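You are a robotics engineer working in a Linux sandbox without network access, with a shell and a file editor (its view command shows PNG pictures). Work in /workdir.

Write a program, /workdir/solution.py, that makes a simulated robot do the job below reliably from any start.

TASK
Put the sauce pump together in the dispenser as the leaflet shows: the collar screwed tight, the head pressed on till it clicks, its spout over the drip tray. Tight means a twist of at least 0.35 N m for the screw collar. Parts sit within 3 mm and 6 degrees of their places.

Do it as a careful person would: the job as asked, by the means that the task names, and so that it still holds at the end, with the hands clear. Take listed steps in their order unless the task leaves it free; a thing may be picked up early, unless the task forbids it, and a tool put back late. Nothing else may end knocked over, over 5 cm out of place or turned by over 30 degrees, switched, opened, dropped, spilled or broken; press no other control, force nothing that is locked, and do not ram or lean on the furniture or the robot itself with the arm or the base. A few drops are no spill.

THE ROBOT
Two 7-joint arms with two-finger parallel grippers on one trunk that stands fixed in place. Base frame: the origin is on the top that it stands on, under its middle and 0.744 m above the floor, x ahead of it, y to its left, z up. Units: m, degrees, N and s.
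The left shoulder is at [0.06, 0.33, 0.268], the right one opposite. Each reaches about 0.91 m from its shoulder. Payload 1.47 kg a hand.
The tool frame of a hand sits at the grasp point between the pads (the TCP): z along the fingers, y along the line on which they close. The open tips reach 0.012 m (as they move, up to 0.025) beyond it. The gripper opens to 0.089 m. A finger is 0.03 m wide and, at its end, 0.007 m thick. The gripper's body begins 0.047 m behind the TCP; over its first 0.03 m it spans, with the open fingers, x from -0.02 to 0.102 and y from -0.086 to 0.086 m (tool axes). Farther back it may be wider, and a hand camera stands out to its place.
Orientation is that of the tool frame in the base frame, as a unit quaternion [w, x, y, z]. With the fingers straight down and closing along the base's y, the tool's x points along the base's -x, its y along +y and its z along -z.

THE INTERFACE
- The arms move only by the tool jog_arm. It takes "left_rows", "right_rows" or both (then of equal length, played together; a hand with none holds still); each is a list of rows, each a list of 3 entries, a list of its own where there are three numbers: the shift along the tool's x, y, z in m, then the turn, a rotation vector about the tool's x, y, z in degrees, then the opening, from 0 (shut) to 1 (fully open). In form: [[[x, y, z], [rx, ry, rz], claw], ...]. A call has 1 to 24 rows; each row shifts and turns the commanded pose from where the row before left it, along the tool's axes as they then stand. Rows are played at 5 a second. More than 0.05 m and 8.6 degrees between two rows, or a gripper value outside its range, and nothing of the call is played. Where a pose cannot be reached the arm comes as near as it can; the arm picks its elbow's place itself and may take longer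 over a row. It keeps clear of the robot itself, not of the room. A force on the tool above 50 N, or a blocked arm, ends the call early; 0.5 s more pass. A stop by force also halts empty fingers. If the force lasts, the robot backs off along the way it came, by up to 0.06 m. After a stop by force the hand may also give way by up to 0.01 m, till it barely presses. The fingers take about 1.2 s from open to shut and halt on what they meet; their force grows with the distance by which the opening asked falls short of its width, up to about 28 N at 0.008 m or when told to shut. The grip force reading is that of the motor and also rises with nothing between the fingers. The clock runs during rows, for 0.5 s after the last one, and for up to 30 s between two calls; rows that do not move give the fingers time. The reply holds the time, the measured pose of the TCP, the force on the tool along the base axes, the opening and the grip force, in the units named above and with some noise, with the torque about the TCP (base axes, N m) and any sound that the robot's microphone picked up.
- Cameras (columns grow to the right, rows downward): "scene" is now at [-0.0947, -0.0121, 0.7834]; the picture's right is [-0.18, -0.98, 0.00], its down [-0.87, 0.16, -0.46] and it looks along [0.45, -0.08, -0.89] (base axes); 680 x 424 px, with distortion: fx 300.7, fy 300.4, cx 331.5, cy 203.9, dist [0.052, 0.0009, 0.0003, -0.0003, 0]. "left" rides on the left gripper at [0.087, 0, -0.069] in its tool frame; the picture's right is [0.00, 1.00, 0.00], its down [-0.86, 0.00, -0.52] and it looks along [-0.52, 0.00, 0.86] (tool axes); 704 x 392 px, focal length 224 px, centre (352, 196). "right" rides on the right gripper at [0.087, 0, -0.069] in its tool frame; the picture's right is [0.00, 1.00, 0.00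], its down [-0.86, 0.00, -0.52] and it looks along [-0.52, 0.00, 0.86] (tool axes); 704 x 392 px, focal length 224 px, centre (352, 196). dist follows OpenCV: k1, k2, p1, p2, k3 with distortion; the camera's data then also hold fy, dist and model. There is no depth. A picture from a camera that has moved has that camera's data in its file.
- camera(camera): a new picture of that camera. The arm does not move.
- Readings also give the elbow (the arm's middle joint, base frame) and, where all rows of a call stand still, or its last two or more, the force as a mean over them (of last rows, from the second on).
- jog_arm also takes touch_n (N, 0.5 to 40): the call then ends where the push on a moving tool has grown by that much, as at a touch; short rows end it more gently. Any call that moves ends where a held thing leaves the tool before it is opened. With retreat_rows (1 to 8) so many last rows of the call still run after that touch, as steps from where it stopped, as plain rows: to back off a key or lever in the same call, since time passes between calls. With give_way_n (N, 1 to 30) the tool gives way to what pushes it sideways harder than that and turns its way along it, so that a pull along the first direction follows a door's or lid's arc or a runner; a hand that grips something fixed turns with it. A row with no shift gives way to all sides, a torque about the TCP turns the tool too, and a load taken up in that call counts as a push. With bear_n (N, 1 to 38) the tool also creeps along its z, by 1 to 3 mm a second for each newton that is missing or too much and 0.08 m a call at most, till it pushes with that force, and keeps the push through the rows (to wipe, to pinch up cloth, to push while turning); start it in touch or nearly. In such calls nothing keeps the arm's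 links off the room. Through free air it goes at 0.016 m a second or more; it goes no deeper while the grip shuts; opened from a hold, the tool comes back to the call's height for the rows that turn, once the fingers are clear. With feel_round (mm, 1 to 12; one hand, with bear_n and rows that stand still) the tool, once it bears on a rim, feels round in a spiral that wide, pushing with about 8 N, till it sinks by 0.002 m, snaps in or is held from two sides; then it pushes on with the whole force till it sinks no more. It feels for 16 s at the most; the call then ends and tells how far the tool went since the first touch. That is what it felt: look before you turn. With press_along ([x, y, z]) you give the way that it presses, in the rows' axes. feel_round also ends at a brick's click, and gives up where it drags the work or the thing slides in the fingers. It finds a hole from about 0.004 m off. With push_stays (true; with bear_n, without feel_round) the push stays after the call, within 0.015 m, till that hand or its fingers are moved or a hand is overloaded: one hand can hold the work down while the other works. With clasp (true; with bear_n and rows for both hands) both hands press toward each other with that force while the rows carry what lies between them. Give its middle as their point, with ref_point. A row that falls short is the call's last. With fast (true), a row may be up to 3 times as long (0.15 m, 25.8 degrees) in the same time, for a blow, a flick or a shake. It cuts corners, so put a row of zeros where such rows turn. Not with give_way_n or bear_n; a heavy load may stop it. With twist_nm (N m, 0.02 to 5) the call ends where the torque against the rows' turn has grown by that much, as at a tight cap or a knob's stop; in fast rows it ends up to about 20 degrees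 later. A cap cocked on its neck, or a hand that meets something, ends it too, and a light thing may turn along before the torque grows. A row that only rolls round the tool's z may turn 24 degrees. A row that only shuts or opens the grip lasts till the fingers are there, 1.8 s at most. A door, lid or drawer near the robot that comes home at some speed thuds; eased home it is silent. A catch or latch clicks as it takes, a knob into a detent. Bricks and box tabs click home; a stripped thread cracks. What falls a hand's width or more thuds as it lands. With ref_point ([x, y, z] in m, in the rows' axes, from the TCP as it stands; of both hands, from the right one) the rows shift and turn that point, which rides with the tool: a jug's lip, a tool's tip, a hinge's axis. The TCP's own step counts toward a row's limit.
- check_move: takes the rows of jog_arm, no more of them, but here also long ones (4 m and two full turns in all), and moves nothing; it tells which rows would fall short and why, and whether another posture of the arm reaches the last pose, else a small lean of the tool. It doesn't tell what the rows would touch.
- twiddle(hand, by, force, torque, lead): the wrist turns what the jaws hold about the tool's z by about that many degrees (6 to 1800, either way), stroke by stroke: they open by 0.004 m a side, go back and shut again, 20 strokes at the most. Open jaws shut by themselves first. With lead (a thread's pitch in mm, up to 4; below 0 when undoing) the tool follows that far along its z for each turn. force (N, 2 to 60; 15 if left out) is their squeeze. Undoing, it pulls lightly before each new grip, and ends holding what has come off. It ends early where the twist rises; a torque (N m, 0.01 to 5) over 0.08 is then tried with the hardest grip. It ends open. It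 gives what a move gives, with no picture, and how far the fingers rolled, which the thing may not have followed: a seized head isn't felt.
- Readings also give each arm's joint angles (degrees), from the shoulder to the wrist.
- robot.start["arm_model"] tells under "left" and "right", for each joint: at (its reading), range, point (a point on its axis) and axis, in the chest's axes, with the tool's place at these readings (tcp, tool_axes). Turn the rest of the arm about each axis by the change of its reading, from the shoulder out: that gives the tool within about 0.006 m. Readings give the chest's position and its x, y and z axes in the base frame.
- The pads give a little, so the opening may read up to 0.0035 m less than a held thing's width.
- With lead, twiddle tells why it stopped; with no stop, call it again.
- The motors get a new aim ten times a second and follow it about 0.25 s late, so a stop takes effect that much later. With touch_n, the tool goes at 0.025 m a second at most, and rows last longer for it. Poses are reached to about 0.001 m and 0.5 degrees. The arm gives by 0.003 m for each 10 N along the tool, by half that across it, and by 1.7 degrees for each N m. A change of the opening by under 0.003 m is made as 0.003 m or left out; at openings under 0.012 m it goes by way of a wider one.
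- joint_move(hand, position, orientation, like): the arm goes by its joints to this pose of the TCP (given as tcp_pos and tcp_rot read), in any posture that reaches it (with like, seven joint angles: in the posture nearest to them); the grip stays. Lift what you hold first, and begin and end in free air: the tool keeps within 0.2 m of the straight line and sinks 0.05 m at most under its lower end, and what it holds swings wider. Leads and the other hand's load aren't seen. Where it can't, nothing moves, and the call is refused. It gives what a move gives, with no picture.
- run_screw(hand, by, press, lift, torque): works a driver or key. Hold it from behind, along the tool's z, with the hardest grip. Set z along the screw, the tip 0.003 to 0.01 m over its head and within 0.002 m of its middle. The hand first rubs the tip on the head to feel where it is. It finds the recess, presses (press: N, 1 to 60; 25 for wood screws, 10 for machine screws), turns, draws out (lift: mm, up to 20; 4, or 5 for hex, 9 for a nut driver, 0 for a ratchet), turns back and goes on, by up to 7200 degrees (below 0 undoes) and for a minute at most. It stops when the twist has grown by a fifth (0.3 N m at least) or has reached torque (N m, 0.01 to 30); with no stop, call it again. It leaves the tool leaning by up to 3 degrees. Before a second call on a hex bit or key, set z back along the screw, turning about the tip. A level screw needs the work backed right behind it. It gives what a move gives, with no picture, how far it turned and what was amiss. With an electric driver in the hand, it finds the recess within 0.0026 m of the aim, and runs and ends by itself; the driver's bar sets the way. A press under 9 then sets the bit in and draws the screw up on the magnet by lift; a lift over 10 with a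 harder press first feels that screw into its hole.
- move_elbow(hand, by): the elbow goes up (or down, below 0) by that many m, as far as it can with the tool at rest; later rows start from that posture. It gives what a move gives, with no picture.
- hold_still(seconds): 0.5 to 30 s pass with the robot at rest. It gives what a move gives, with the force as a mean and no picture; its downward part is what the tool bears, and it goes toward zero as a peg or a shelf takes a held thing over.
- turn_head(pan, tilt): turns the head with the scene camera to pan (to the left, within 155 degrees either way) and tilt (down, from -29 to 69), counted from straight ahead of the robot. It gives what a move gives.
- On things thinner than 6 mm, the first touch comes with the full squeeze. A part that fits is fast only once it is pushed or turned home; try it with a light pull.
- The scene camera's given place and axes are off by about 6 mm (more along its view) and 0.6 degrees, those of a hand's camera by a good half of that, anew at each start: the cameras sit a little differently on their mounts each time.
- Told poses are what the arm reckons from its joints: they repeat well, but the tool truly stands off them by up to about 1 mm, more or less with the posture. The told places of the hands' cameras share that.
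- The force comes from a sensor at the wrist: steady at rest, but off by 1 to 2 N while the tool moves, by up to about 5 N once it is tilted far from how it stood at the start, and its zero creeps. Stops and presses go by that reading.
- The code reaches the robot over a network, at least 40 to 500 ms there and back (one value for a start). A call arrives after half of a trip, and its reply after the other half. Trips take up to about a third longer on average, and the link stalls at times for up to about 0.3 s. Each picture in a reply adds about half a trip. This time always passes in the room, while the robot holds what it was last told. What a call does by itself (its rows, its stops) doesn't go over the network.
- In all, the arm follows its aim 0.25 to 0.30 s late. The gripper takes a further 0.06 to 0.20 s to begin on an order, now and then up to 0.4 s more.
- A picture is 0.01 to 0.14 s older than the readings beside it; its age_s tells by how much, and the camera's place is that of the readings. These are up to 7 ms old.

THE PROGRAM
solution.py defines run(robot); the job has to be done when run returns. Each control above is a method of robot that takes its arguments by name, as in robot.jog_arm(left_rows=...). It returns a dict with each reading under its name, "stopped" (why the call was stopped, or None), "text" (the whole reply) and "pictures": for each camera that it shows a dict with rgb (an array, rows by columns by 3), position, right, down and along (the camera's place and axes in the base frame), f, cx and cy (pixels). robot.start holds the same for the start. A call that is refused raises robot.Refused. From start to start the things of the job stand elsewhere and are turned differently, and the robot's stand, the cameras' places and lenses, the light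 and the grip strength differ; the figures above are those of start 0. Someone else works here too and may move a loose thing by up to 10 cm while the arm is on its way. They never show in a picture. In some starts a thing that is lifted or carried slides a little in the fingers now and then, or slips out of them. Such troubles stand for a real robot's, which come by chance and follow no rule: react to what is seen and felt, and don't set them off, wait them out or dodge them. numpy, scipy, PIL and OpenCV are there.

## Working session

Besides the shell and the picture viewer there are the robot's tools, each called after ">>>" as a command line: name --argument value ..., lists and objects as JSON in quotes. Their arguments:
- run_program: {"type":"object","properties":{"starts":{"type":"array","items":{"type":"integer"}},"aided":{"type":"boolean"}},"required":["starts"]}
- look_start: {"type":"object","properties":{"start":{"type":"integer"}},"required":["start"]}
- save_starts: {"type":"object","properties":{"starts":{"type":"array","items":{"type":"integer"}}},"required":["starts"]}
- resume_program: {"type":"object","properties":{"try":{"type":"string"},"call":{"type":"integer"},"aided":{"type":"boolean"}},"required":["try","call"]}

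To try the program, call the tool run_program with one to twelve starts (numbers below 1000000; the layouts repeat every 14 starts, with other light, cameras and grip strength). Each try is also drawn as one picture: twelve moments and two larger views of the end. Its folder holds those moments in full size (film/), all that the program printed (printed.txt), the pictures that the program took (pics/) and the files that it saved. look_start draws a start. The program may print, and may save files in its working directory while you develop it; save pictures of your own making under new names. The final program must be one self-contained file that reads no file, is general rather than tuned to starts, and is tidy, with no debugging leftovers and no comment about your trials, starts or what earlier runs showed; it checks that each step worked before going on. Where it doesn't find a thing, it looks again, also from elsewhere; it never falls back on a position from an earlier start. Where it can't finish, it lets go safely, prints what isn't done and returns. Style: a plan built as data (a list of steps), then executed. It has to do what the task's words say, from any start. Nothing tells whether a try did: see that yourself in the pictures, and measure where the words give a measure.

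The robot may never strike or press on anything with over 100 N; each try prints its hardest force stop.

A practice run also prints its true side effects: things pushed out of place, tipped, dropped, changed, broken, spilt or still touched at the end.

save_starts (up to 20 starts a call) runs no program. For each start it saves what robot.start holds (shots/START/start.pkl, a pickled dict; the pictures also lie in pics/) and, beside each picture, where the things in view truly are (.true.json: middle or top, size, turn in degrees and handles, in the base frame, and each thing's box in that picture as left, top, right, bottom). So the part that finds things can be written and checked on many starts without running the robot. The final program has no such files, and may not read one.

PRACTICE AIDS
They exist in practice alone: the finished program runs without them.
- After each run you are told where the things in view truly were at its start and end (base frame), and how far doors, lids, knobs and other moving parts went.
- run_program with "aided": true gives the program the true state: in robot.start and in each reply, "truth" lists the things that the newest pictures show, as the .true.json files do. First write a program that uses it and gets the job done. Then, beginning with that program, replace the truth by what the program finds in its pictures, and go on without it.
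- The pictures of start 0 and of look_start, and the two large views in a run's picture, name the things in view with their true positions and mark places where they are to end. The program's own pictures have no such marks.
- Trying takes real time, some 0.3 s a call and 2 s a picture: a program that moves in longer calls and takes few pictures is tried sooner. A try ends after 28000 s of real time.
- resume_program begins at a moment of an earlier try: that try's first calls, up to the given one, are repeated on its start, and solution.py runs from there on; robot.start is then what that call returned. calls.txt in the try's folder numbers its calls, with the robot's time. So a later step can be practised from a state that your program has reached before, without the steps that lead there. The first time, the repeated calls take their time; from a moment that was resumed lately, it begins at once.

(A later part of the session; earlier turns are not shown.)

```bash
cd /workdir && cat src/70_errands.py src/72_finding.py src/75_survey.py
```

```text
# ---------------------------------------------------------------- choosing grasps

FINGER_PLAY = 0.014  # how much wider than a part the fingers come down
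SPINS = span(0, 345, 15)
ACROSS_SPOUT, ALONG_SPOUT = np.array([-20, 0, 20, 160, 180, 200]), (-98, -82, 82, 98)
TILTS = np.array([0, 10, 20, 30, 45, 60])  # of the fingers against a part's axis
LIFT = 0.1
EASY = 4  # an errand that costs less is not worth bettering


@dataclass(frozen=True)
class Part:
    """How a part is held and where it goes.  Heights are above the dispenser's plate."""
    shape: Shape
    width: float  # where it is gripped
    depth: float  # how far the fingertips go below its top
    entry: float  # the height of its foot where it meets the pump
    engaged: float  # the height of its foot below which it has surely gone in
    seat: float  # the height of its foot when it is in place
    ledge: float  # the height of what is then under the fingertips
    tilt: float  # how far the fingers may slant when they put it in
    by_foot: bool = False  # whether it is held by its foot rather than by its top
    by_ends: bool = False  # whether it is held between its two ends

    @property
    def opening(self):
        return self.width + FINGER_PLAY

    @property
    def inverted(self):
        return replace(self, by_foot=True, width=np.ptp(self.shape.solids[0].corners[:, 0]))

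    @property
    def end(self):
        """The frame, in the part's own, in which the end that is held is the top."""
        return shift(self.shape.height * Z) @ turn(X, 180) if self.by_foot else np.eye(4)

    def seated(self, room, rise=0.0):
        return Thing(self.shape, room.dispenser.pose @ shift((self.seat + rise) * Z))

    def grasp(self, spin, tilt, lying=False):
        """The tool's pose in the part's frame, and how far the fingertips stay above its foot."""
        side, angle = (1 if tilt >= 0 else -1), np.radians(abs(tilt))
        aside, depth = min(0.015 * np.cos(angle), 0.002 / max(np.tan(angle), 1e-6)), self.depth
        if lying:
            depth -= 0.0025 * (self.shape is HEAD)  # one finger has to stop short of the spout
            more = max(-0.005, 0.03 * np.cos(angle) - self.width / 2 + 0.0015) - aside
            aside, depth = aside + more, depth + max(more, 0) * np.tan(angle)
        corner = shift((side * aside, 0, self.shape.height - depth))
        pad = shift((side * 0.015, 0, -fingertip(self.width)))
        return self.end @ turn(Z, spin) @ corner @ DOWN @ turn(Y, tilt) @ pad, self.shape.height - depth

    def grasps(self, pose, tilt):
        """The grasps at a tilt in which the fingers close level on the part in a pose."""
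        if self.by_ends:
            axle = shift(self.shape.height / 2 * Z) @ turn(Z, heading(pose[2]) + tilt)
            short = max(0.015 * np.sin(np.radians(abs(tilt))) - 0.007, -0.003)
            return axle @ turn(X, (90, -90)) @ turn(Y, -90) @ shift(-(fingertip(self.width) + short) * Z)
        pose = pose @ self.end
        if abs(lean(pose) - abs(tilt)) > 70:
            spins = []
        elif lean(pose) > 45:
            spins = [heading(-pose[2]) + (180 if tilt > 0 else 0)]
        elif self.shape is HEAD:
            spins = ALONG_SPOUT if self.by_foot and tilt else ACROSS_SPOUT
        else:
            spins = SPINS
        lying = lean(pose) > 45 or (self.by_foot and tilt != 0)  # now, or where it is set down
        return np.array([self.grasp(spin, tilt, lying)[0] for spin in spins])


@dataclass
class Errand:
    """One hand's way of taking a part from where it is to a place."""
    cost: float
    hand: Hand
    part: Part
    thing: Thing
    grasp: np.ndarray  # the tool in the part's frame
    lift: np.ndarray  # from the grasp to where the hand hovers
    departure: np.ndarray  # the posture in which it hovers there
    place: np.ndarray = None  # the part's pose where it is let go
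    arrival: np.ndarray = None  # the posture in which it hovers over that


def way_out(room, thing):
    """The lift, as upright as may be, on which a part keeps clear of what is round it."""
    balls = filling(thing.shape)
    balls[:, :3] = carry(thing.pose, balls[:, :3])
    robot = np.vstack([MAST_BALLS, *(foot.pose[:, 3] * (1, 1, 0, 0) + capsule(*LINKS[0][1:])
                                     for foot in room.feet)])
    lifts = patch(0.04, 0.02) + LIFT * Z
    path = balls + np.pad(lifts[:, None, None] * span(0.1, 1, 0.1)[:, None, None], [(0, 0)] * 3 + [(0, 1)])
    gap = np.minimum(room.distance(path[..., :3], [thing.shape]) - path[..., 3], gaps(path, robot))
    cost = np.exp(-gap.min(2) / 0.004).sum(1) + 20 * np.linalg.norm(lifts[:, :2], axis=1)
    return lifts[cost.argmin()]


def blindness(hand, thing, poses):
    """The share of a part that other things hide from the camera of a hand in each pose."""
    others = [other for other in hand.rig.room.things if other.shape is not thing.shape
              and other.distance(thing.middle[None])[0] < 0.11]
    points = carry(thing.pose, thing.shape.corners[::7])
    eyes = np.repeat((poses @ hand.mount.pose)[:, :3, 3], len(points), axis=0)
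    hidden = np.zeros(len(eyes), bool)
    for other in others:
        hidden |= other.hides(np.tile(points, (len(poses), 1)), eyes)
    return hidden.reshape(len(poses), -1).mean(1)


def takings(hand, part, thing, tilt):
    """The ways for a hand to take the part with the fingers at a tilt, as errands with no end yet."""
    grasps = part.grasps(thing.pose, tilt)
    if len(grasps) == 0:
        return []
    lift = way_out(hand.rig.room, thing)
    costs, departures = hand.approaches(thing.pose @ grasps, lift, part.opening)
    slant = 180 - lean(thing.pose @ grasps[0])
    costs += 3 * blindness(hand, thing, shift(0.03 * Z) @ thing.pose @ grasps) + (slant / 25) ** 2
    costs += 0.002 * sweep(departures, hand.posture)
    return [Errand(cost, hand, part, thing, grasp, lift, departure)
            for cost, grasp, departure in zip(costs, grasps, departures) if np.isfinite(cost)]


def completed(errands, places, rise):
    """The best of one hand's errands when they end at one of the places."""
    if not errands:
        return None
    hand, part = errands[0].hand, errands[0].part
    if part.shape is not HEAD:
        places = (places[:, None] @ turn(Z, SPINS)).reshape(-1, 4, 4)
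    poses = places[:, None] @ np.array([errand.grasp for errand in errands])
    where, which = np.nonzero((abs(poses[..., 2, 1]) < 0.1) & (poses[..., 2, 2] < 0))
    _, first, alike = np.unique(poses[where, which].round(4) + 0.0, True, True, axis=0)
    if len(first) == 0:
        return None
    costs, arrivals = hand.approaches(poses[where, which][first], rise * Z, part.opening)
    costs, arrivals = costs[alike.ravel()], arrivals[alike.ravel()]
    costs += np.array([errand.cost for errand in errands])[which]
    costs += 0.002 * sweep(arrivals, np.array([errand.departure for errand in errands])[which])
    best = costs.argmin()
    if not np.isfinite(costs[best]):
        return None
    return replace(errands[which[best]], cost=costs[best], place=places[where[best]], arrival=arrivals[best])


def either_way(thing):
    """The thing; if it lies and its ends are alike, also the same thing end for end."""
    if lean(thing.pose) < 45 or thing.shape not in (SPRING, RING):
        return [thing]
    return [thing, Thing(thing.shape, thing.pose @ PARTS[thing.shape].inverted.end)]


def cheapest(errands):
    return min(filter(None, errands), key=lambda errand: errand.cost, default=None)


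def best_errand(rig, part, thing, ending, steepest):
    """The cheapest errand for a part, steeper tilts being tried only while they may pay."""
    best = None
    for tilt in sorted({*TILTS, *-TILTS}, key=abs):
        if abs(tilt) > steepest or (best and best.cost < EASY + (tilt / 12) ** 2):
            break
        places, rise = ending(part.grasp(0, tilt, lean(thing.pose) > 45)[1])
        best = cheapest([best, *(completed(takings(hand, part, variant, tilt), places, rise)
                                 for hand in rig.ready for variant in either_way(thing))])
    return best


def errand_to_pump(rig, part, thing):
    """The best way to take the part straight to the dispenser, if there is one."""
    def ending(free_length):
        foot = max(part.seat, part.ledge + 0.0025 - free_length)
        return part.seated(rig.room, foot - part.seat).pose[None], part.entry + 0.03 - foot

    return best_errand(rig, part, thing, ending, part.tilt)


def errand_to_spot(rig, part, thing, spot):
    """The best way to stand the part upright on a spot, if there is one."""
    places = shift(spot) @ turn(Z, span(0, 315, 45) if part.shape is HEAD else [0])
    return best_errand(rig, part, thing, lambda _: (places, LIFT), 60)


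def free_spots(rig, thing):
    """Some roomy spots on the counter, those that both hands reach well first."""
    spots = rig.room.cells(0.05, border=0.08)
    raised = np.c_[spots + 0.06 * Z, np.zeros(len(spots))]
    robot = np.vstack([MAST_BALLS, *(hand.column for hand in rig.hands)])
    free = np.minimum(rig.room.distance(spots + 0.01 * Z, [thing.shape]), gaps(raised, robot) - 0.04)
    spots = spots[free > 0.06]
    costs = np.linalg.norm(spots - 0.38 * X, axis=1) + 0.4 * np.linalg.norm(spots - thing.middle, axis=1)
    return spots[np.argsort(costs)[:24:3]]


def errand_to_stand(rig, part, thing):
    """A way to stand the part up where it can be taken to the dispenser, if there is one."""
    best = None
    for spot in free_spots(rig, thing):
        errand = errand_to_spot(rig, part, thing, spot)
        if errand and errand_to_pump(rig, part, Thing(part.shape, errand.place)):
            best = cheapest([best, errand])
            if best.cost < EASY:
                break
    return best


def ways_to_take(rig, parts, thing, tilts):
    """For each hand, its ways to take the thing by any of the holds, at the tilts to either side."""
    holds = list(itertools.product(parts, either_way(thing), {*tilts, *np.negative(tilts)}))
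    return [[errand for hold in holds for errand in takings(hand, *hold)] for hand in rig.ready]


def ways_to_lay(rig, part, thing):
    """Ways to take a fallen part, the plainest first, each with the part as it is to rest after."""
    if lean(thing.pose) > 135:
        sides = [Thing(part.shape, frame(resting(part.shape, rest).pose[:3, :3], thing.middle))
                 for rest in FALLEN[part.shape][:-1]]
        yield ways_to_take(rig, [part.inverted], thing, (30, 45, 60)), sides
        yield ways_to_take(rig, [part.inverted], thing, [0]), [thing]
    elif lean(thing.pose) > 45:
        depths = span(part.depth, 0.036, 0.006) if part.shape in (SPRING, PLUNGER) else [part.depth]
        for tilts in ([90], (75, 105), (60, 120)):
            yield ways_to_take(rig, [replace(part, depth=depth) for depth in depths], thing, tilts), [thing]
        if part.shape in (SPRING, COLLAR, RING):
            endwise = replace(part, by_ends=True, width=part.shape.height)
            yield ways_to_take(rig, [endwise], thing, (0, 15, 30, 45)), [thing]


def onward_errand(rig, part, thing, spot):
    """The next step toward the dispenser for a fallen part on a spot, if there is one."""
    if lean(thing.pose) > 135:
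        return cheapest(itertools.chain(*ways_to_take(rig, [part.inverted], thing, [45])))
    return errand_to_pump(rig, part, thing) or errand_to_spot(rig, part, thing, spot)


def errand_to_lay(rig, part, thing):
    """A way to lay a fallen part down where it is easier to take, if there is one."""
    for ways, rests in ways_to_lay(rig, part, thing):
        best = None
        for spot, rest, angle in itertools.product(free_spots(rig, thing), rests, range(0, 360, 72)):
            laid = settled(rig.room, rest.moved(shift(spot) @ turn(Z, angle) @ shift(-rest.middle)))
            errand = cheapest(completed(way, laid.pose[None], LIFT) for way in ways)
            onward = errand and onward_errand(rig, part, laid, spot)
            if onward:
                best = cheapest([best, replace(errand, cost=errand.cost + onward.cost)])
                if best.cost < cheapest(itertools.chain(*ways)).cost + 2 * EASY:
                    break
        if best:
            return best
    return None


def errand_to_clear(rig, part, thing):
    """A way to take a close neighbour out of the part's way, if there is one."""
    others = [other for other in rig.room.loose.values() if other.shape is not part.shape]
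    for other in sorted(others, key=lambda other: other.distance(thing.middle[None])[0]):
        if other.distance(thing.middle[None])[0] < 0.06:
            job = rig, PARTS[other.shape], other
            errand = errand_to_stand(*job) or errand_to_lay(*job)
            if errand:
                return errand
    return None


PARTS = {part.shape: part for part in (
    Part(BARREL, width=.0384, depth=.011, entry=.11, engaged=.022, seat=.0175, ledge=.11, tilt=60),
    Part(BALL, width=.014, depth=.0115, entry=.1245, engaged=.13, seat=.049, ledge=.1245, tilt=45),
    Part(SPRING, width=.022, depth=.012, entry=.1245, engaged=.112, seat=.064, ledge=.1245, tilt=60),
    Part(PLUNGER, width=.012, depth=.028, entry=.1245, engaged=.1225, seat=.106, ledge=.1245, tilt=30),
    Part(COLLAR, width=.0507, depth=.014, entry=.1715, engaged=.111, seat=.1, ledge=.0945, tilt=20),
    Part(RING, width=.0243, depth=.011, entry=.1715, engaged=.131, seat=.128, ledge=.128, tilt=20),
    Part(HEAD, width=.0359, depth=.012, entry=.1715, engaged=.174, seat=.16, ledge=.142, tilt=20))}
# ---------------------------------------------------------------- finding the parts

TILE = 0.03
CAP = Shape("head without its spout", HEAD.solids[:2])
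# The least likeness that is believed; the parts that are surest to tell come first.
BELIEF = {RING: .27, HEAD: .25, COLLAR: .33, BARREL: .28, PLUNGER: .29, SPRING: .34, BALL: .4}
UPRIGHT = (0, 0)
# How else each part may come to rest: how far it then leans, and toward which of its sides.
FALLEN = {HEAD: ((82, 82), (82, -82), (180, 0)), RING: ((90, 0),), COLLAR: ((90, 0), (180, 0)),
          BARREL: ((86.3, 0),), PLUNGER: ((97.7, 0),), SPRING: ((90, 0),), BALL: ()}


def likeness(thing, views, offsets=IN_PLACE):
    """How well the views bear out a part, shifted by each offset."""
    if thing.shape is SPRING:
        return sparkle(thing, views, offsets, 0.8)
    edges = support(thing, views, offsets, 0.6)
    if thing.shape is BALL:
        return sparkle(thing, views, offsets, 0.8) * np.minimum(0.5 + 2 * edges, 1)
    if thing.shape in (RING, HEAD, CAP):
        return edges * np.minimum(verdure(thing, views, offsets) / 0.5, 1)
    return edges


def facing(views, point, count=4):
    """The views that show a place best."""
    def distance(view):
        return np.linalg.norm(point - view.eye)

    around = point + patch(0.015, 0.005)
    views = sorted((view for view in views if view.shows(around).sum() > 4), key=distance)
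    return [view for view in views[:count] if distance(view) < min(0.52, distance(views[0]) + 0.12)]


def in_plain_sight(thing, view, distance):
    """Whether the view shows nearly all of the thing from no farther than the distance."""
    return (np.linalg.norm(thing.middle - view.eye) < distance
            and view.shows(view.outline(thing)[0]).mean() > 0.75)


def stirred_tiles(room, views, height):
    """The tiles of the counter over which the views agree on something at a height, surest first."""
    cells = room.cells(0.006, border=0.02) + (height + 0.003) * Z
    votes = np.zeros((2, len(cells)))
    for view in views:
        reach = 0.015 * view.focal[0] / max(view.eye[2] - cells[0, 2], 0.11)
        stir, shown = view.read(view.stir(reach), cells)
        weight = shown * sharpness(np.linalg.norm(cells - view.eye, axis=1))
        votes += [weight * stir, weight]
    votes = votes[0] / (votes[1] + 0.1) - 0.4
    tiles, which = np.unique(np.rint(cells[votes > 0, :2] / TILE), axis=0, return_inverse=True)
    tiles = tiles[np.argsort(-np.bincount(which.ravel(), votes[votes > 0] ** 2))]
    return np.c_[tiles * TILE, np.full(len(tiles), room.top)]


def settled(room, thing):
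    """The part set down on the floor under it."""
    return thing.moved(shift((room.floor(thing.middle) - thing.corners[:, 2].min()) * Z))


def swivelled(thing, angles):
    """The thing turned by each angle about the upright through its middle."""
    return [thing.moved(shift(thing.middle) @ turn(Z, angle) @ shift(-thing.middle)) for angle in angles]


def pinned(room, thing, views, reach=0.004):
    """A part fitted to the views from near its pose, and its likeness."""
    views = facing(views, thing.middle + thing.shape.height / 2 * Z)
    turns = [0] if lean(thing.pose) < 5 and thing.shape is not HEAD else span(-12, 12, 4)
    for step in (reach / 4, 0.0004):
        things = [settled(room, turned) for turned in swivelled(thing, turns)]
        thing, _ = search(things, views, patch(4 * step, step), likeness)
        turns = turns[::2] / 4 if len(turns) > 1 else turns
    if thing.shape not in (BALL, SPRING):
        thing = align(thing, views, slack(.001, .001, .0003, rz=2), reaches=(2, 1.5, 1.5))
    return thing, likeness(thing, views)[0]


def resting(shape, rest):
    """A part about the origin in a way of resting; the head, for a start, without its spout."""
    model, (slope, side) = CAP if shape is HEAD else shape, rest
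    return Thing(model, turn(Y, slope) @ turn(Z, -side) @ shift(-model.height / 2 * Z))


def spotted(room, shape, rest, views, tiles):
    """The best pose on the tiles for a part in a way of resting, and its likeness."""
    headings = range(0, 180 if shape in (RING, SPRING) else 360, 15) if rest[0] % 180 else [0]
    found = [(None, 0)]
    for tile in tiles:
        thing = settled(room, resting(shape, rest).moved(shift(tile)))
        near = facing(views, thing.middle + np.ptp(thing.corners[:, 2]) / 2 * Z, 3)
        found.append(search(swivelled(thing, headings), near, patch(TILE / 2, 0.003), likeness))
    found.sort(key=lambda entry: -entry[1])
    for k, (thing, score) in enumerate(found[:3]):
        if score > 0.5 * BELIEF[shape]:
            if shape is HEAD:
                spouts = swivelled(Thing(HEAD, thing.pose), range(0, 360, 5))
                thing, _ = search(spouts, facing(views, thing.middle), patch(0.002, 0.002))
            found[k] = pinned(room, thing, views)
    return likeliest(found[:3])


def sought(room, shape, rests, views):
    """The best pose anywhere in the views for a part in one of the ways of resting, and its likeness."""
    found = []
    for rest in rests:
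        tiles = stirred_tiles(room, views, np.ptp(resting(shape, rest).corners[:, 2]) - 0.003)
        found.append(spotted(room, shape, rest, views, tiles if rest == UPRIGHT else tiles[:12]))
    thing, score = likeliest(found)
    if score > BELIEF[shape] and UPRIGHT in rests:
        for rest in FALLEN[shape]:
            other, rival = spotted(room, shape, rest, views, [thing.middle])
            if rival > 1.1 * score:
                thing, score = other, rival
    return thing, score


def blank_out(room, views, shape, sparing=None):
    """Blanks out in the views all that is known and could be taken for a part of that shape."""
    things = [thing for thing in room.things if thing.shape is not shape]
    things.append(Thing(FITTINGS, room.dispenser.pose))
    if shape in (BARREL, PLUNGER, COLLAR):  # these are told by their edges alone
        things += [Thing(FOOTPLATE, foot.pose) for foot in room.feet]
    for view in views:
        view.cover(things, sparing=sparing)


def recognise(room, views, shapes):
    """Searches the views for those parts: notes the ones that are sure, and guesses at the rest."""
    guesses = {}
    for fallen, shape in itertools.product((False, True), BELIEF):
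        if shape in shapes and shape not in room.loose:
            blank_out(room, views, shape)
            thing, score = sought(room, shape, FALLEN[shape] if fallen else [UPRIGHT], views)
            log("   sought", shape.name, thing and int(lean(thing.pose)), round(score, 2), thing and thing.middle)  #dbg
            if score > 0.75 * BELIEF[shape]:
                guesses.setdefault(shape, thing)
            if score > BELIEF[shape]:
                blank_out(room, views, shape, thing)
                reach = 0.32 * (score / BELIEF[shape]) ** 0.5
                witnesses = sum(in_plain_sight(thing, view, reach) for view in facing(views, thing.middle))
                if witnesses >= (1 if lean(thing.pose) < 45 else 2):
                    room.loose[shape] = thing
    return [thing for shape, thing in guesses.items() if shape not in room.loose]


def review(room, views, target):
    """Fits the target part to new views, and seeks it and its neighbours where the last view lacks them."""
    for shape, thing in list(room.loose.items()):
        blank_out(room, views, shape, thing)
        near = np.linalg.norm(thing.middle - views[-1].eye) < 0.25
        if shape is target or (near and views[-1].shows(thing.corners).mean() > 0.85):
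            fitted, _ = pinned(room, thing, views)
            score = likeness(fitted, views[-1:])[0]
            log("   review", shape.name, round(score, 2), ((fitted.middle - thing.middle) * 1000).round(1), wrong(fitted))  #dbg
            if score < (0.75 if shape is target else 0.5) * BELIEF[shape]:
                room.lost[shape] = room.loose.pop(shape).middle
                recognise(room, views[-1:], {shape})
            elif shape is target:
                room.loose[shape] = fitted
# ---------------------------------------------------------------- looking round

LOOK_HEIGHT = 0.21
MOST_VIEWS = 16


def sharpness(distance):
    """How surely a hand camera would show the smallest part from a distance."""
    return np.clip((0.52 - distance) / 0.2, 0, 1)


def unblocked(room, eye, points, balls):
    """Which points neither the furniture nor the robot's balls hide from the eye."""
    rays, middles = points - eye, balls[:, :3] - eye
    along = np.clip(unit(rays) @ middles.T, 0, np.linalg.norm(rays, axis=1)[:, None])
    free = (unit(rays)[:, None] * along[..., None] - middles) ** 2 @ np.ones(3) > balls[:, 3] ** 2
    return free.all(1) & ~np.any([thing.hides(points, eye) for thing in room.furniture], axis=0)


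def plan_lookouts(rig):
    """Gives each hand the postures from which it can safely look down on the counter."""
    places = shift(rig.room.cells(0.08) + LOOK_HEIGHT * Z)
    poses = (places[:, None] @ turn(Z, span(0, 315, 45)) @ DOWN).reshape(-1, 4, 4)
    for hand in rig.hands:
        postures, _ = hand.postures(poses, swings=[0])
        spare = hand.room_to_spare(postures, FULL_OPENING, level=rig.room.clutter, alone=True)
        apart = np.linalg.norm((hand.tool(postures)[:, :3, 3] - hand.other.base)[:, :2], axis=1)
        hand.lookouts = postures[(spare.min(1) > ROUTE_MARGIN) & (apart > 0.25)
                                 & (hand.strain(postures) < 0.5)]


def best_lookouts(hand, points, worth, earlier):
    """The hand's lookouts with their merit: what they show of the points, from a new side."""
    cameras = hand.tool(hand.lookouts) @ hand.mount.pose
    x, y, z = np.moveaxis(carry(inverse(cameras), points), -1, 0)
    framed = (abs(x) < 1.3 * z) & (abs(y + 0.1 * z) < 0.66 * z)
    gains = worth * framed * sharpness(np.sqrt(x * x + y * y + z * z))
    gains /= (1 + sweep(hand.lookouts, hand.posture) / 250 + hand.misgiving(hand.lookouts))[:, None]
    for view in earlier:
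        change = np.linalg.norm((cameras - view.pose)[:, :3] @ (0, 0.1, 0, 1), axis=1)
        gains *= np.minimum(change / 0.12, 1)[:, None]
    found = []
    for k in np.argsort(-gains.sum(1))[:120]:
        near, posture = gains[k] > 0, hand.lookouts[k]
        free = unblocked(hand.rig.room, cameras[k, :3, 3], points[near], hand.blinds(posture))
        found.append((gains[k, near] @ free, hand, posture))
    return found


def look_at(hands, points, worth, earlier):
    """Takes the best new view of the points that one of the hands can get to."""
    options = [entry for hand in hands for entry in best_lookouts(hand, points, worth, earlier)]
    for _, hand, posture in sorted(options, key=lambda entry: -entry[0])[:24:4]:
        try:
            hand.visit(posture)
            return hand.look()
        except Setback as setback:
            print(f"Going to look: {setback}.")
    raise Setback("no hand can get to a place to look from")


def calibrate(hand):
    """Finds the camera's true place from the fingers and from views of the dispenser."""
    room, views = hand.rig.room, []
    points = carry(room.dispenser.pose, np.vstack([SCREWS + 0.004 * Z, circle(0.113, 0.06, 8)]))
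    for _ in range(3):
        views.append(look_at([hand], points, 1, views))
        if len(views) == 1:
            centre_on_fingers(views[0])
            room.dispenser, _ = refit(room.dispenser, views)
        room.dispenser = align(room.dispenser, views, slack(.01, .01, .01, rz=2), calibrate=True)
        for view in views:
            view.uncover()
        log("   calibrate", hand.name, fmt(inverse(NOMINAL) @ hand.mount.pose), fmt(room.dispenser.pose), support(room.dispenser, views))  #dbg
    return views


def survey(rig, wanted, centre, spread, views):
    """Looks round, nearer the centre first, until the wanted parts are found."""
    room, guesses = rig.room, []
    cells = room.cells(0.03, border=0.015) + 0.012 * Z
    for _ in range(MOST_VIEWS):
        if views:
            guesses = recognise(room, views, wanted)
            wanted = wanted - set(room.loose)
            if not wanted:
                return
        points = np.vstack([cells, *(thing.middle for thing in guesses)])
        worth = np.exp(-np.linalg.norm(points - centre, axis=1) / spread)
        guessed = np.arange(len(points)) >= len(cells)
        worth[guessed] = 0.1 * worth.sum()
        for view in views:
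            seen = view.shows(points) * sharpness(np.linalg.norm(points - view.eye, axis=1))
            worth *= 1 - np.where(guessed, 0.6, 0.95) * seen
        views.append(look_at(rig.ready, points, worth, views))
    room.loose.update({thing.shape: thing for thing in guesses})  # each gets a close look before it is taken
    if wanted - set(room.loose):
        raise Setback("I cannot find the " + ", ".join(shape.name for shape in wanted - set(room.loose)))
```

```bash
cd /workdir && cat src/80_handling.py src/85_pump.py
```

```text
# ---------------------------------------------------------------- handling the parts

TOUCH = 4  # N


def carried(hand):
    return hand.load.moved(hand.pose)


def bring(hand, pose, pace=0.025, **stops):
    """Moves the held part in a straight line to a pose; tells why it stopped early, if it did."""
    return hand.glide(pose @ inverse(hand.load.pose), pace, **stops)


def size_up(hand, errand, views):
    """Takes a closer look at the part, and gives the pose in which to grasp it."""
    room, shape = hand.rig.room, errand.thing.shape
    views.append(hand.look())
    review(room, views, shape)
    if shape not in room.loose:
        raise Setback(f"the {shape.name} is not where it was")
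    thing = room.loose[shape]
    if np.linalg.norm(thing.corners - errand.thing.corners, axis=1).max() > 0.012:
        raise Setback(f"the {shape.name} has moved")
    return thing.pose @ errand.grasp


def pick_up(errand):
    """Goes to the part, checks on it twice on the way down, grips it and lifts it."""
    hand, part = errand.hand, errand.part
    room, views = hand.rig.room, []
    tips = carry(errand.thing.pose @ errand.grasp, fingers(part.opening).corners)
    depth = errand.thing.corners[:, 2].max() - tips[:, 2].min()
    room.loose[part.shape] = errand.thing
    hand.back_off()
    hand.open_to(part.opening)
    hand.visit(errand.departure, errand.arrival)
    grasp = size_up(hand, errand, views)
    hand.glide(shift(errand.lift * (depth + 0.015) / LIFT) @ grasp)
    grasp = size_up(hand, errand, views)
    hand.glide(shift(errand.lift * (depth + 0.004) / LIFT) @ grasp)
    hand.glide(grasp, touch_n=TOUCH)
    if hand.pose[2, 3] > grasp[2, 3] + 0.006:
        hand.shunned.append(errand.departure)
        raise Setback(f"the fingers met something on their way to the {part.shape.name}")
    hand.open_to(0)
    log("   gripped", part.shape.name, hand.width, hand.reading("grasp_force"), hand.reading("force"))  #dbg
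    if abs(hand.width - part.width) > 0.004:
        hand.open_to(part.opening)
        hand.shunned.append(errand.departure)
        raise Setback(f"the fingers did not close on the {part.shape.name}")
    load = room.loose.pop(part.shape).moved(inverse(hand.pose))
    hand.load = load.moved(shift(-(load.middle @ Y) * Y))
    hand.errand, hand.grip = errand, hand.width
    TAG[0] = "grip " + part.shape.name; hand.look()  #dbg
    bring(hand, shift(0.012 * unit(errand.lift)) @ carried(hand).pose, 0.006)
    bring(hand, shift(errand.lift * 0.88) @ carried(hand).pose)


def let_go(hand):
    """Opens the fingers and draws them back up, clear of the part."""
    hand.open_to(hand.errand.part.opening)
    hand.back_off()


def set_down(hand, place):
    """Puts the held part on the counter at the place below it."""
    room = hand.rig.room
    bring(hand, shift(0.012 * Z) @ place)
    bring(hand, shift(-0.01 * Z) @ place, 0.003, touch_n=TOUCH)
    room.loose[hand.load.shape] = settled(room, carried(hand))
    let_go(hand)


def fetch(rig, part):
    """Brings the part, upright, over the dispenser; gives the hand that holds it."""
    room = rig.room
    for _ in range(5):
        if part.shape not in room.loose:
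            survey(rig, {part.shape}, room.lost.get(part.shape, room.dispenser.middle), 0.1, [])
        job = rig, part, room.loose[part.shape]
        direct = errand_to_pump(*job)
        errand = direct or errand_to_stand(*job) or errand_to_lay(*job) or errand_to_clear(*job)
        if errand is None:
            raise Setback(f"no hand can take the {part.shape.name} where it lies")
        log("errand", errand.thing.shape.name, errand.hand.name, bool(direct), round(errand.cost, 1), "tilt", round(180 - lean(errand.grasp)), "lean", round(lean(errand.thing.pose)), errand.departure.round(), errand.arrival.round())  #dbg
        TAG[0] = "pick " + part.shape.name  #dbg
        pick_up(errand)
        errand.hand.travel(errand.arrival)
        if direct:
            return errand.hand
        set_down(errand.hand, errand.place)
    raise Setback(f"the {part.shape.name} cannot be brought to the dispenser")
# ---------------------------------------------------------------- working at the pump

NUDGES = np.vstack([IN_PLACE, circle(0, 0.0012, 4), carry(turn(Z, 45), circle(0, 0.0024, 4))])
PUSH_STEP = 0.002
YIELD = 0.0004  # m sideways for each N in a step, since the arm bends aside as it pushes
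GRIPPED_PUSH, HARDEST_PUSH = 22, 42  # N
PITCH = 0.003
SNUG, TIGHT = 0.3, 0.55  # N m
HOVER = 0.05
LEEWAY = 0.0035  # how high a part may seem to stand when it is home
SHOWING = {BARREL: Shape("barrel", BARREL.solids[2:], BARREL.rims),
           PLUNGER: Shape("plunger", PLUNGER.solids[1:])}
# The parts that show only down the bore: circles (height, radius), the first bright, the rest dull.
GLEAMS = {BALL: ((.0615, .003), (.056, .0068)), SPRING: ((.105, .0096), (.105, .0076), (.105, .0114))}
# The least gleam or likeness at which a part counts as seen on the pump.
LEAST_SIGN = {BARREL: .36, BALL: .18, SPRING: .05, PLUNGER: .22, COLLAR: .325, RING: .2, HEAD: .27}


def over_pump(room, height, spins=SPINS, aside=0.0):
    """Tool poses that point down at a height over the dispenser's plate."""
    return room.dispenser.pose @ shift(height * Z) @ DOWN @ turn(Z, spins) @ shift(-aside * X)


def take_stance(rig, poses, lift, width, dislike=0):
    """Brings the hand that is best placed to the top of the lift over one of the poses."""
    options = []
    for hand in rig.ready:
        costs, postures = hand.approaches(poses, lift * Z, width)
        costs += dislike + 0.02 * sweep(postures, hand.posture)
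        options.append((costs.min(), hand, postures[costs.argmin()]))
    cost, hand, posture = min(options, key=lambda option: option[0])
    if not np.isfinite(cost):
        raise Setback("no hand can get over the pump")
    hand.back_off()
    hand.open_to(width)
    hand.visit(posture)
    return hand


def sight_dispenser(room, view, *screens):
    """Fits the dispenser to a close view, so that it stands right for the hand in this posture."""
    view.cover([*screens, *room.pump], 0.001)
    before = room.dispenser  #dbg
    room.dispenser = align(room.dispenser, [view], slack(.002, .002, .001, rz=0.3))
    log("   dispenser", ((room.dispenser.middle - before.middle) * 1000).round(1), support(room.dispenser, [view]))  #dbg
    view.uncover()


def regard(hand):
    """Finds out from a picture whether the part has slid in the fingers, and where the dispenser is."""
    TAG[0] = "hand " + hand.load.shape.name  #dbg
    view = hand.look()
    slides = span(-0.002, 0.016, 0.0005)
    scores = likeness(carried(hand), [view], -slides[:, None] * Z)
    if scores.max() > 1.7 * max(scores[slides < 0.003].max(), 0.1):
        hand.load = carried(hand).moved(inverse(hand.pose) @ shift(-slides[scores.argmax()] * Z))
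        log("   SLID", slides[scores.argmax()], scores.max())  #dbg
    log("   in hand", wrong(carried(hand), hand.pose), hand.width)  #dbg
    sight_dispenser(hand.rig.room, view, carried(hand))


def foot_height(hand):
    """How high over the dispenser's plate the held part's foot is."""
    return hand.rig.room.dispenser.local(carried(hand).pose[:3, 3])[2]


def on_axis(room, pose, height):
    """The pose, moved onto the pump's axis at a height."""
    return frame(pose[:3, :3], carry(room.dispenser.pose, height * Z[None])[0])


def lowest_foot(hand, part):
    """How low the part's foot can go before the fingertips near what is under them."""
    tips = carry(hand.pose, fingers(round(hand.width, 3)).corners)
    room_below = hand.rig.room.dispenser.local(tips)[:, 2].min() - part.ledge - 0.002
    return foot_height(hand) - room_below


def sink(hand, start, goal):
    """Lowers the held part from a pose till its foot is at the goal or rests; yields where it scrapes."""
    plate, zero = hand.rig.room.dispenser.pose[2, 3], hand.reading("force")

    def at(height):
        return shift((plate + height - start[2, 3]) * Z) @ start

    for _ in range(10):
        stopped = bring(hand, at(max(goal, foot_height(hand) - 0.04)), touch_n=TOUCH)
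        sideways = (hand.reading("force") - zero) * (1, 1, 0)
        if foot_height(hand) < goal + 0.0015 or (stopped and np.linalg.norm(sideways) < 1.5):
            return
        if stopped:
            start = shift(0.0007 * unit(sideways)) @ start
            bring(hand, at(foot_height(hand)))


def lower_in(hand, part):
    """Lowers the part along the pump's axis till it rests, nudging it if it catches on a rim."""
    for nudge in NUDGES:
        above = shift(nudge) @ on_axis(hand.rig.room, hand.errand.place, part.entry + 0.004)
        bring(hand, above, 0.015, touch_n=2 * TOUCH)
        goal = max(lowest_foot(hand, part), part.seat - 0.002)
        sink(hand, above, goal)
        log("   lowered to", round(foot_height(hand), 4), "of", goal, part.engaged)  #dbg
        if foot_height(hand) < max(part.engaged, goal + 0.0015):
            return
        bring(hand, shift(0.004 * Z) @ carried(hand).pose)
    raise Setback(f"the {part.shape.name} does not go in")


def push_down(hand, part, way, hardest):
    """Pushes the part down that way to its seat, in small steps that yield sideways; then eases off."""
    rig, start, zero = hand.rig, hand.pose, hand.reading("force")
    asked, force, gone = np.zeros(3), np.zeros(3), 0.0
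    for _ in range(int((way + 0.045) / PUSH_STEP)):
        drift = (hand.pose - start)[:3, 3]
        step = (YIELD * np.clip(force, -4, 4) - drift / 3) * (1, 1, 0) - PUSH_STEP * Z
        stopped = hand.play([shift(step @ start[:3, :3])])
        asked, force = asked + step, hand.reading("force") - zero
        before, gone = gone, start[2, 3] - hand.pose[2, 3]
        log("   push", (asked * 1000).round(1), round(gone, 4), "of", round(way, 4), force, hand.reading("ft_torque"), ((hand.pose - start)[:2, 3] * 1000).round(1), round(180 - lean(hand.pose), 1), stopped, PROBE[0](hand))  #dbg
        if stopped:
            return
        halted = gone > way - 0.002 and gone - before < 0.3 * PUSH_STEP
        if (rig.clicked if part.shape is HEAD else halted) or gone > way + 0.003 or force[2] > hardest:
            break
    hand.play([shift(((hand.pose - start)[:3, 3] - asked) / 2 @ start[:3, :3])] * 2)


def gleam(room, view, circles):
    """How much brighter the view shows a good arc of the first circle in the bore than the others."""
    brightness = np.log(view.tone.mean(2) + 0.02)
    offsets = patch(0.0015, 0.0005)[:, None]
    bright, *dull = (view.read(brightness, carry(room.dispenser.pose, circle(*ring)) + offsets)[0]
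                     for ring in circles)
    return np.quantile(bright - np.max(dull, axis=0), 0.75, axis=1).max()


def seen_on_pump(room, part, view):
    """The pose in the dispenser in which the view shows the part, if it does."""
    if part.shape in GLEAMS:
        contrast = gleam(room, view, GLEAMS[part.shape])
        log("   inspect", part.shape.name, round(contrast, 2), wrong(part.seated(room)))  #dbg
        return shift(part.seat * Z) if contrast > LEAST_SIGN[part.shape] else None
    yaws = span(0, 358, 2) if part.shape is HEAD else [0]
    things = [Thing(SHOWING.get(part.shape, part.shape), part.seated(room).pose @ turn(Z, yaw))
              for yaw in yaws]
    play = 0.005 if part.shape is HEAD else 0.001
    offsets = grid(span(-play, play, 0.001), span(-0.004, 0.016, 0.0005)) @ [view.pose[:3, 0], Z]
    thing, score = search(things, [view], offsets, likeness)
    log("   inspect", part.shape.name, round(score, 2), fmt(inverse(part.seated(room).pose) @ thing.pose), wrong(Thing(part.shape, thing.pose)))  #dbg
    return inverse(room.dispenser.pose) @ thing.pose if score > LEAST_SIGN[part.shape] else None


def inspect(rig, part):
    """Looks whether and how the part sits on the pump; from other sides too if it does not seem home."""
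    room, heights, dislike = rig.room, [], 0
    TAG[0] = "check " + part.shape.name  #dbg
    if part.shape in GLEAMS:
        poses = over_pump(room, 0.175, aside=0.087)  # the camera looks straight down the bore
    else:
        poses = over_pump(room, part.seat + part.shape.height + 0.06)
    for _ in range(3):
        hand = take_stance(rig, poses, 0.01, 0.06, dislike)
        view = hand.look()
        sight_dispenser(room, view)
        pose = seen_on_pump(room, part, view)
        if pose is not None:
            heights.append(pose[2, 3])
            room.fitted[part.shape] = frame(pose[:3, :3], np.mean(heights) * Z)
            if len(heights) > 1 or proud(room, part) <= LEEWAY:
                return
        dislike = dislike + 3 * np.exp(2 * poses[:, :3, 0] @ hand.pose[:3, 0])
    if not heights and room.fitted.pop(part.shape, None) is not None:
        room.lost[part.shape] = room.dispenser.middle


def proud(room, part):
    """How far the part stands above its seat."""
    return room.fitted[part.shape][2, 3] - part.seat


def put_in(rig, part):
    """Fetches the part and lowers it into or onto the pump; a push fit is pushed home."""
    hand = fetch(rig, part)
    regard(hand)
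    rig.clicked = False
    lower_in(hand, part)
    if part.shape in (PLUNGER, HEAD):
        push_down(hand, part, foot_height(hand) - part.seat, GRIPPED_PUSH)
    rig.room.fitted[part.shape] = shift(foot_height(hand) * Z)
    let_go(hand)


def grasp_on_pump(hand, height, depth):
    """Comes straight down over the pump till the tool is at a height; the last depth by touch."""
    room = hand.rig.room
    TAG[0] = "over pump"  #dbg
    sight_dispenser(room, hand.look())
    upright = turn(Z, heading(-hand.pose[:3, 0])) @ DOWN
    hand.glide(on_axis(room, upright, height + depth))
    hand.glide(on_axis(room, upright, height), touch_n=TOUCH)
    if room.dispenser.local(hand.pose[:3, 3])[2] > height + 0.004:
        raise Setback("the fingers met something over the pump")


def press_home(rig, part):
    """Presses the part down to its seat with the tips of the shut fingers, and looks at it again."""
    room = rig.room
    home = part.seat + part.shape.height + fingertip(0)
    above = home + max(proud(room, part), 0) + 0.003
    hand = take_stance(rig, over_pump(room, above), HOVER, 0)
    grasp_on_pump(hand, above, 0.008)
    push_down(hand, part, room.dispenser.local(hand.pose[:3, 3])[2] - home, HARDEST_PUSH)
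    inspect(rig, part)


def aim_spout(rig):
    """Turns the head on the pump till its spout is over the middle of the drip tray."""
    room, part = rig.room, PARTS[HEAD]
    askew = heading(room.fitted[HEAD][:3, 0])
    height = part.seat + HEAD.height - part.depth + fingertip(part.width)
    hand = take_stance(rig, over_pump(room, height, ACROSS_SPOUT - askew), HOVER, part.opening)
    grasp_on_pump(hand, height, part.depth + 0.004)
    hand.open_to(0)
    count = int(abs(askew) / 4) + 1
    hand.play([turn(Z, askew / count)] * count, twist_nm=SNUG)
    hand.open_to(part.opening)
    hand.back_off()


def longest_stroke(hand, poses, width):
    """The postures above the longest run of the poses through which the wrist alone can roll."""
    costs, postures = hand.approaches(poses, HOVER * Z, width)
    usable = np.isfinite(costs) & (abs(postures[:, 6]) < 105)
    best = run = []
    for k in 2 * list(range(len(poses))):
        joined = run and usable[k] and sweep(postures[k], run[-1]) < 8
        run = run + [postures[k]] if joined else [postures[k]] * int(usable[k])
        best = max(best, run, key=len)
    return best


def twist_on(hand):
    """Turns the gripped collar on in small steps; tells whether it has become tight."""
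    for _ in range(12):
        hand.play([turn(Z, 1.5)])
        log("   twist", hand.reading("ft_torque"))  #dbg
        if hand.reading("ft_torque")[2] > TIGHT:
            return True
    return False


def screw(hand, stroke, limit):
    """Turns the collar in strokes till the twist rises; tells how far it turned. Ends gripping."""
    rows, turned = int(abs(stroke) / 5), 0.0
    while True:
        hand.open_to(0)
        start = heading(hand.pose[:3, 0])
        stopped = hand.play([shift(PITCH * stroke / rows / 360 * Z) @ turn(Z, stroke / rows)] * rows,
                            twist_nm=SNUG if stroke > 0 else 3 * TIGHT)
        rolled = wrap(start - heading(hand.pose[:3, 0]) - stroke / 2) + stroke / 2
        turned += abs(rolled)
        log("   turned", round(turned), hand.rig.room.dispenser.local(hand.pose[:3, 3]), hand.posture.round(), hand.reading("force"), hand.reading("ft_torque"), stopped, hand.rig.reply.get("heard"))  #dbg
        if (stopped and stroke > 0 and twist_on(hand)) or turned > limit:
            return turned
        hand.open_to(PARTS[COLLAR].opening)
        hand.play([turn(Z, -rolled / 12)] * 12)


def tighten(rig, part):
    """Screws the collar down till it takes the twist that is asked, and checks that it sits low."""
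    room = rig.room
    way = max(proud(room, part), 0)
    height = part.seat + COLLAR.height - part.depth + fingertip(part.width)
    strokes = [(longest_stroke(hand, over_pump(room, height), part.opening), hand) for hand in rig.ready]
    strokes = [(postures, hand) for postures, hand in strokes if len(postures) > 2]
    if not strokes:
        raise Setback("no hand has room to turn the collar")
    postures, hand = max(strokes, key=lambda entry: min(len(entry[0]), 9)
                         - 0.02 * sweep(entry[0][0], entry[1].posture))
    stroke = SPINS[1] * (len(postures) - 1)
    log("   stroke", hand.name, stroke)  #dbg
    hand.back_off()
    hand.open_to(part.opening)
    hand.visit(*postures)
    grasp_on_pump(hand, height + way, part.depth + 0.004)
    needed = 360 * way / PITCH
    turned = screw(hand, stroke, needed + 450)
    tight = hand.reading("ft_torque")[2] > 0.8 * TIGHT
    cocked = tight and turned < needed - 450
    if cocked:
        screw(hand, -max(min(stroke, turned), 15), turned + 45)
    hand.open_to(part.opening)
    hand.back_off()
    inspect(rig, part)
    if cocked or not tight or COLLAR not in room.fitted or proud(room, part) > LEEWAY:
        raise Setback("the collar has not come down tight")
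```

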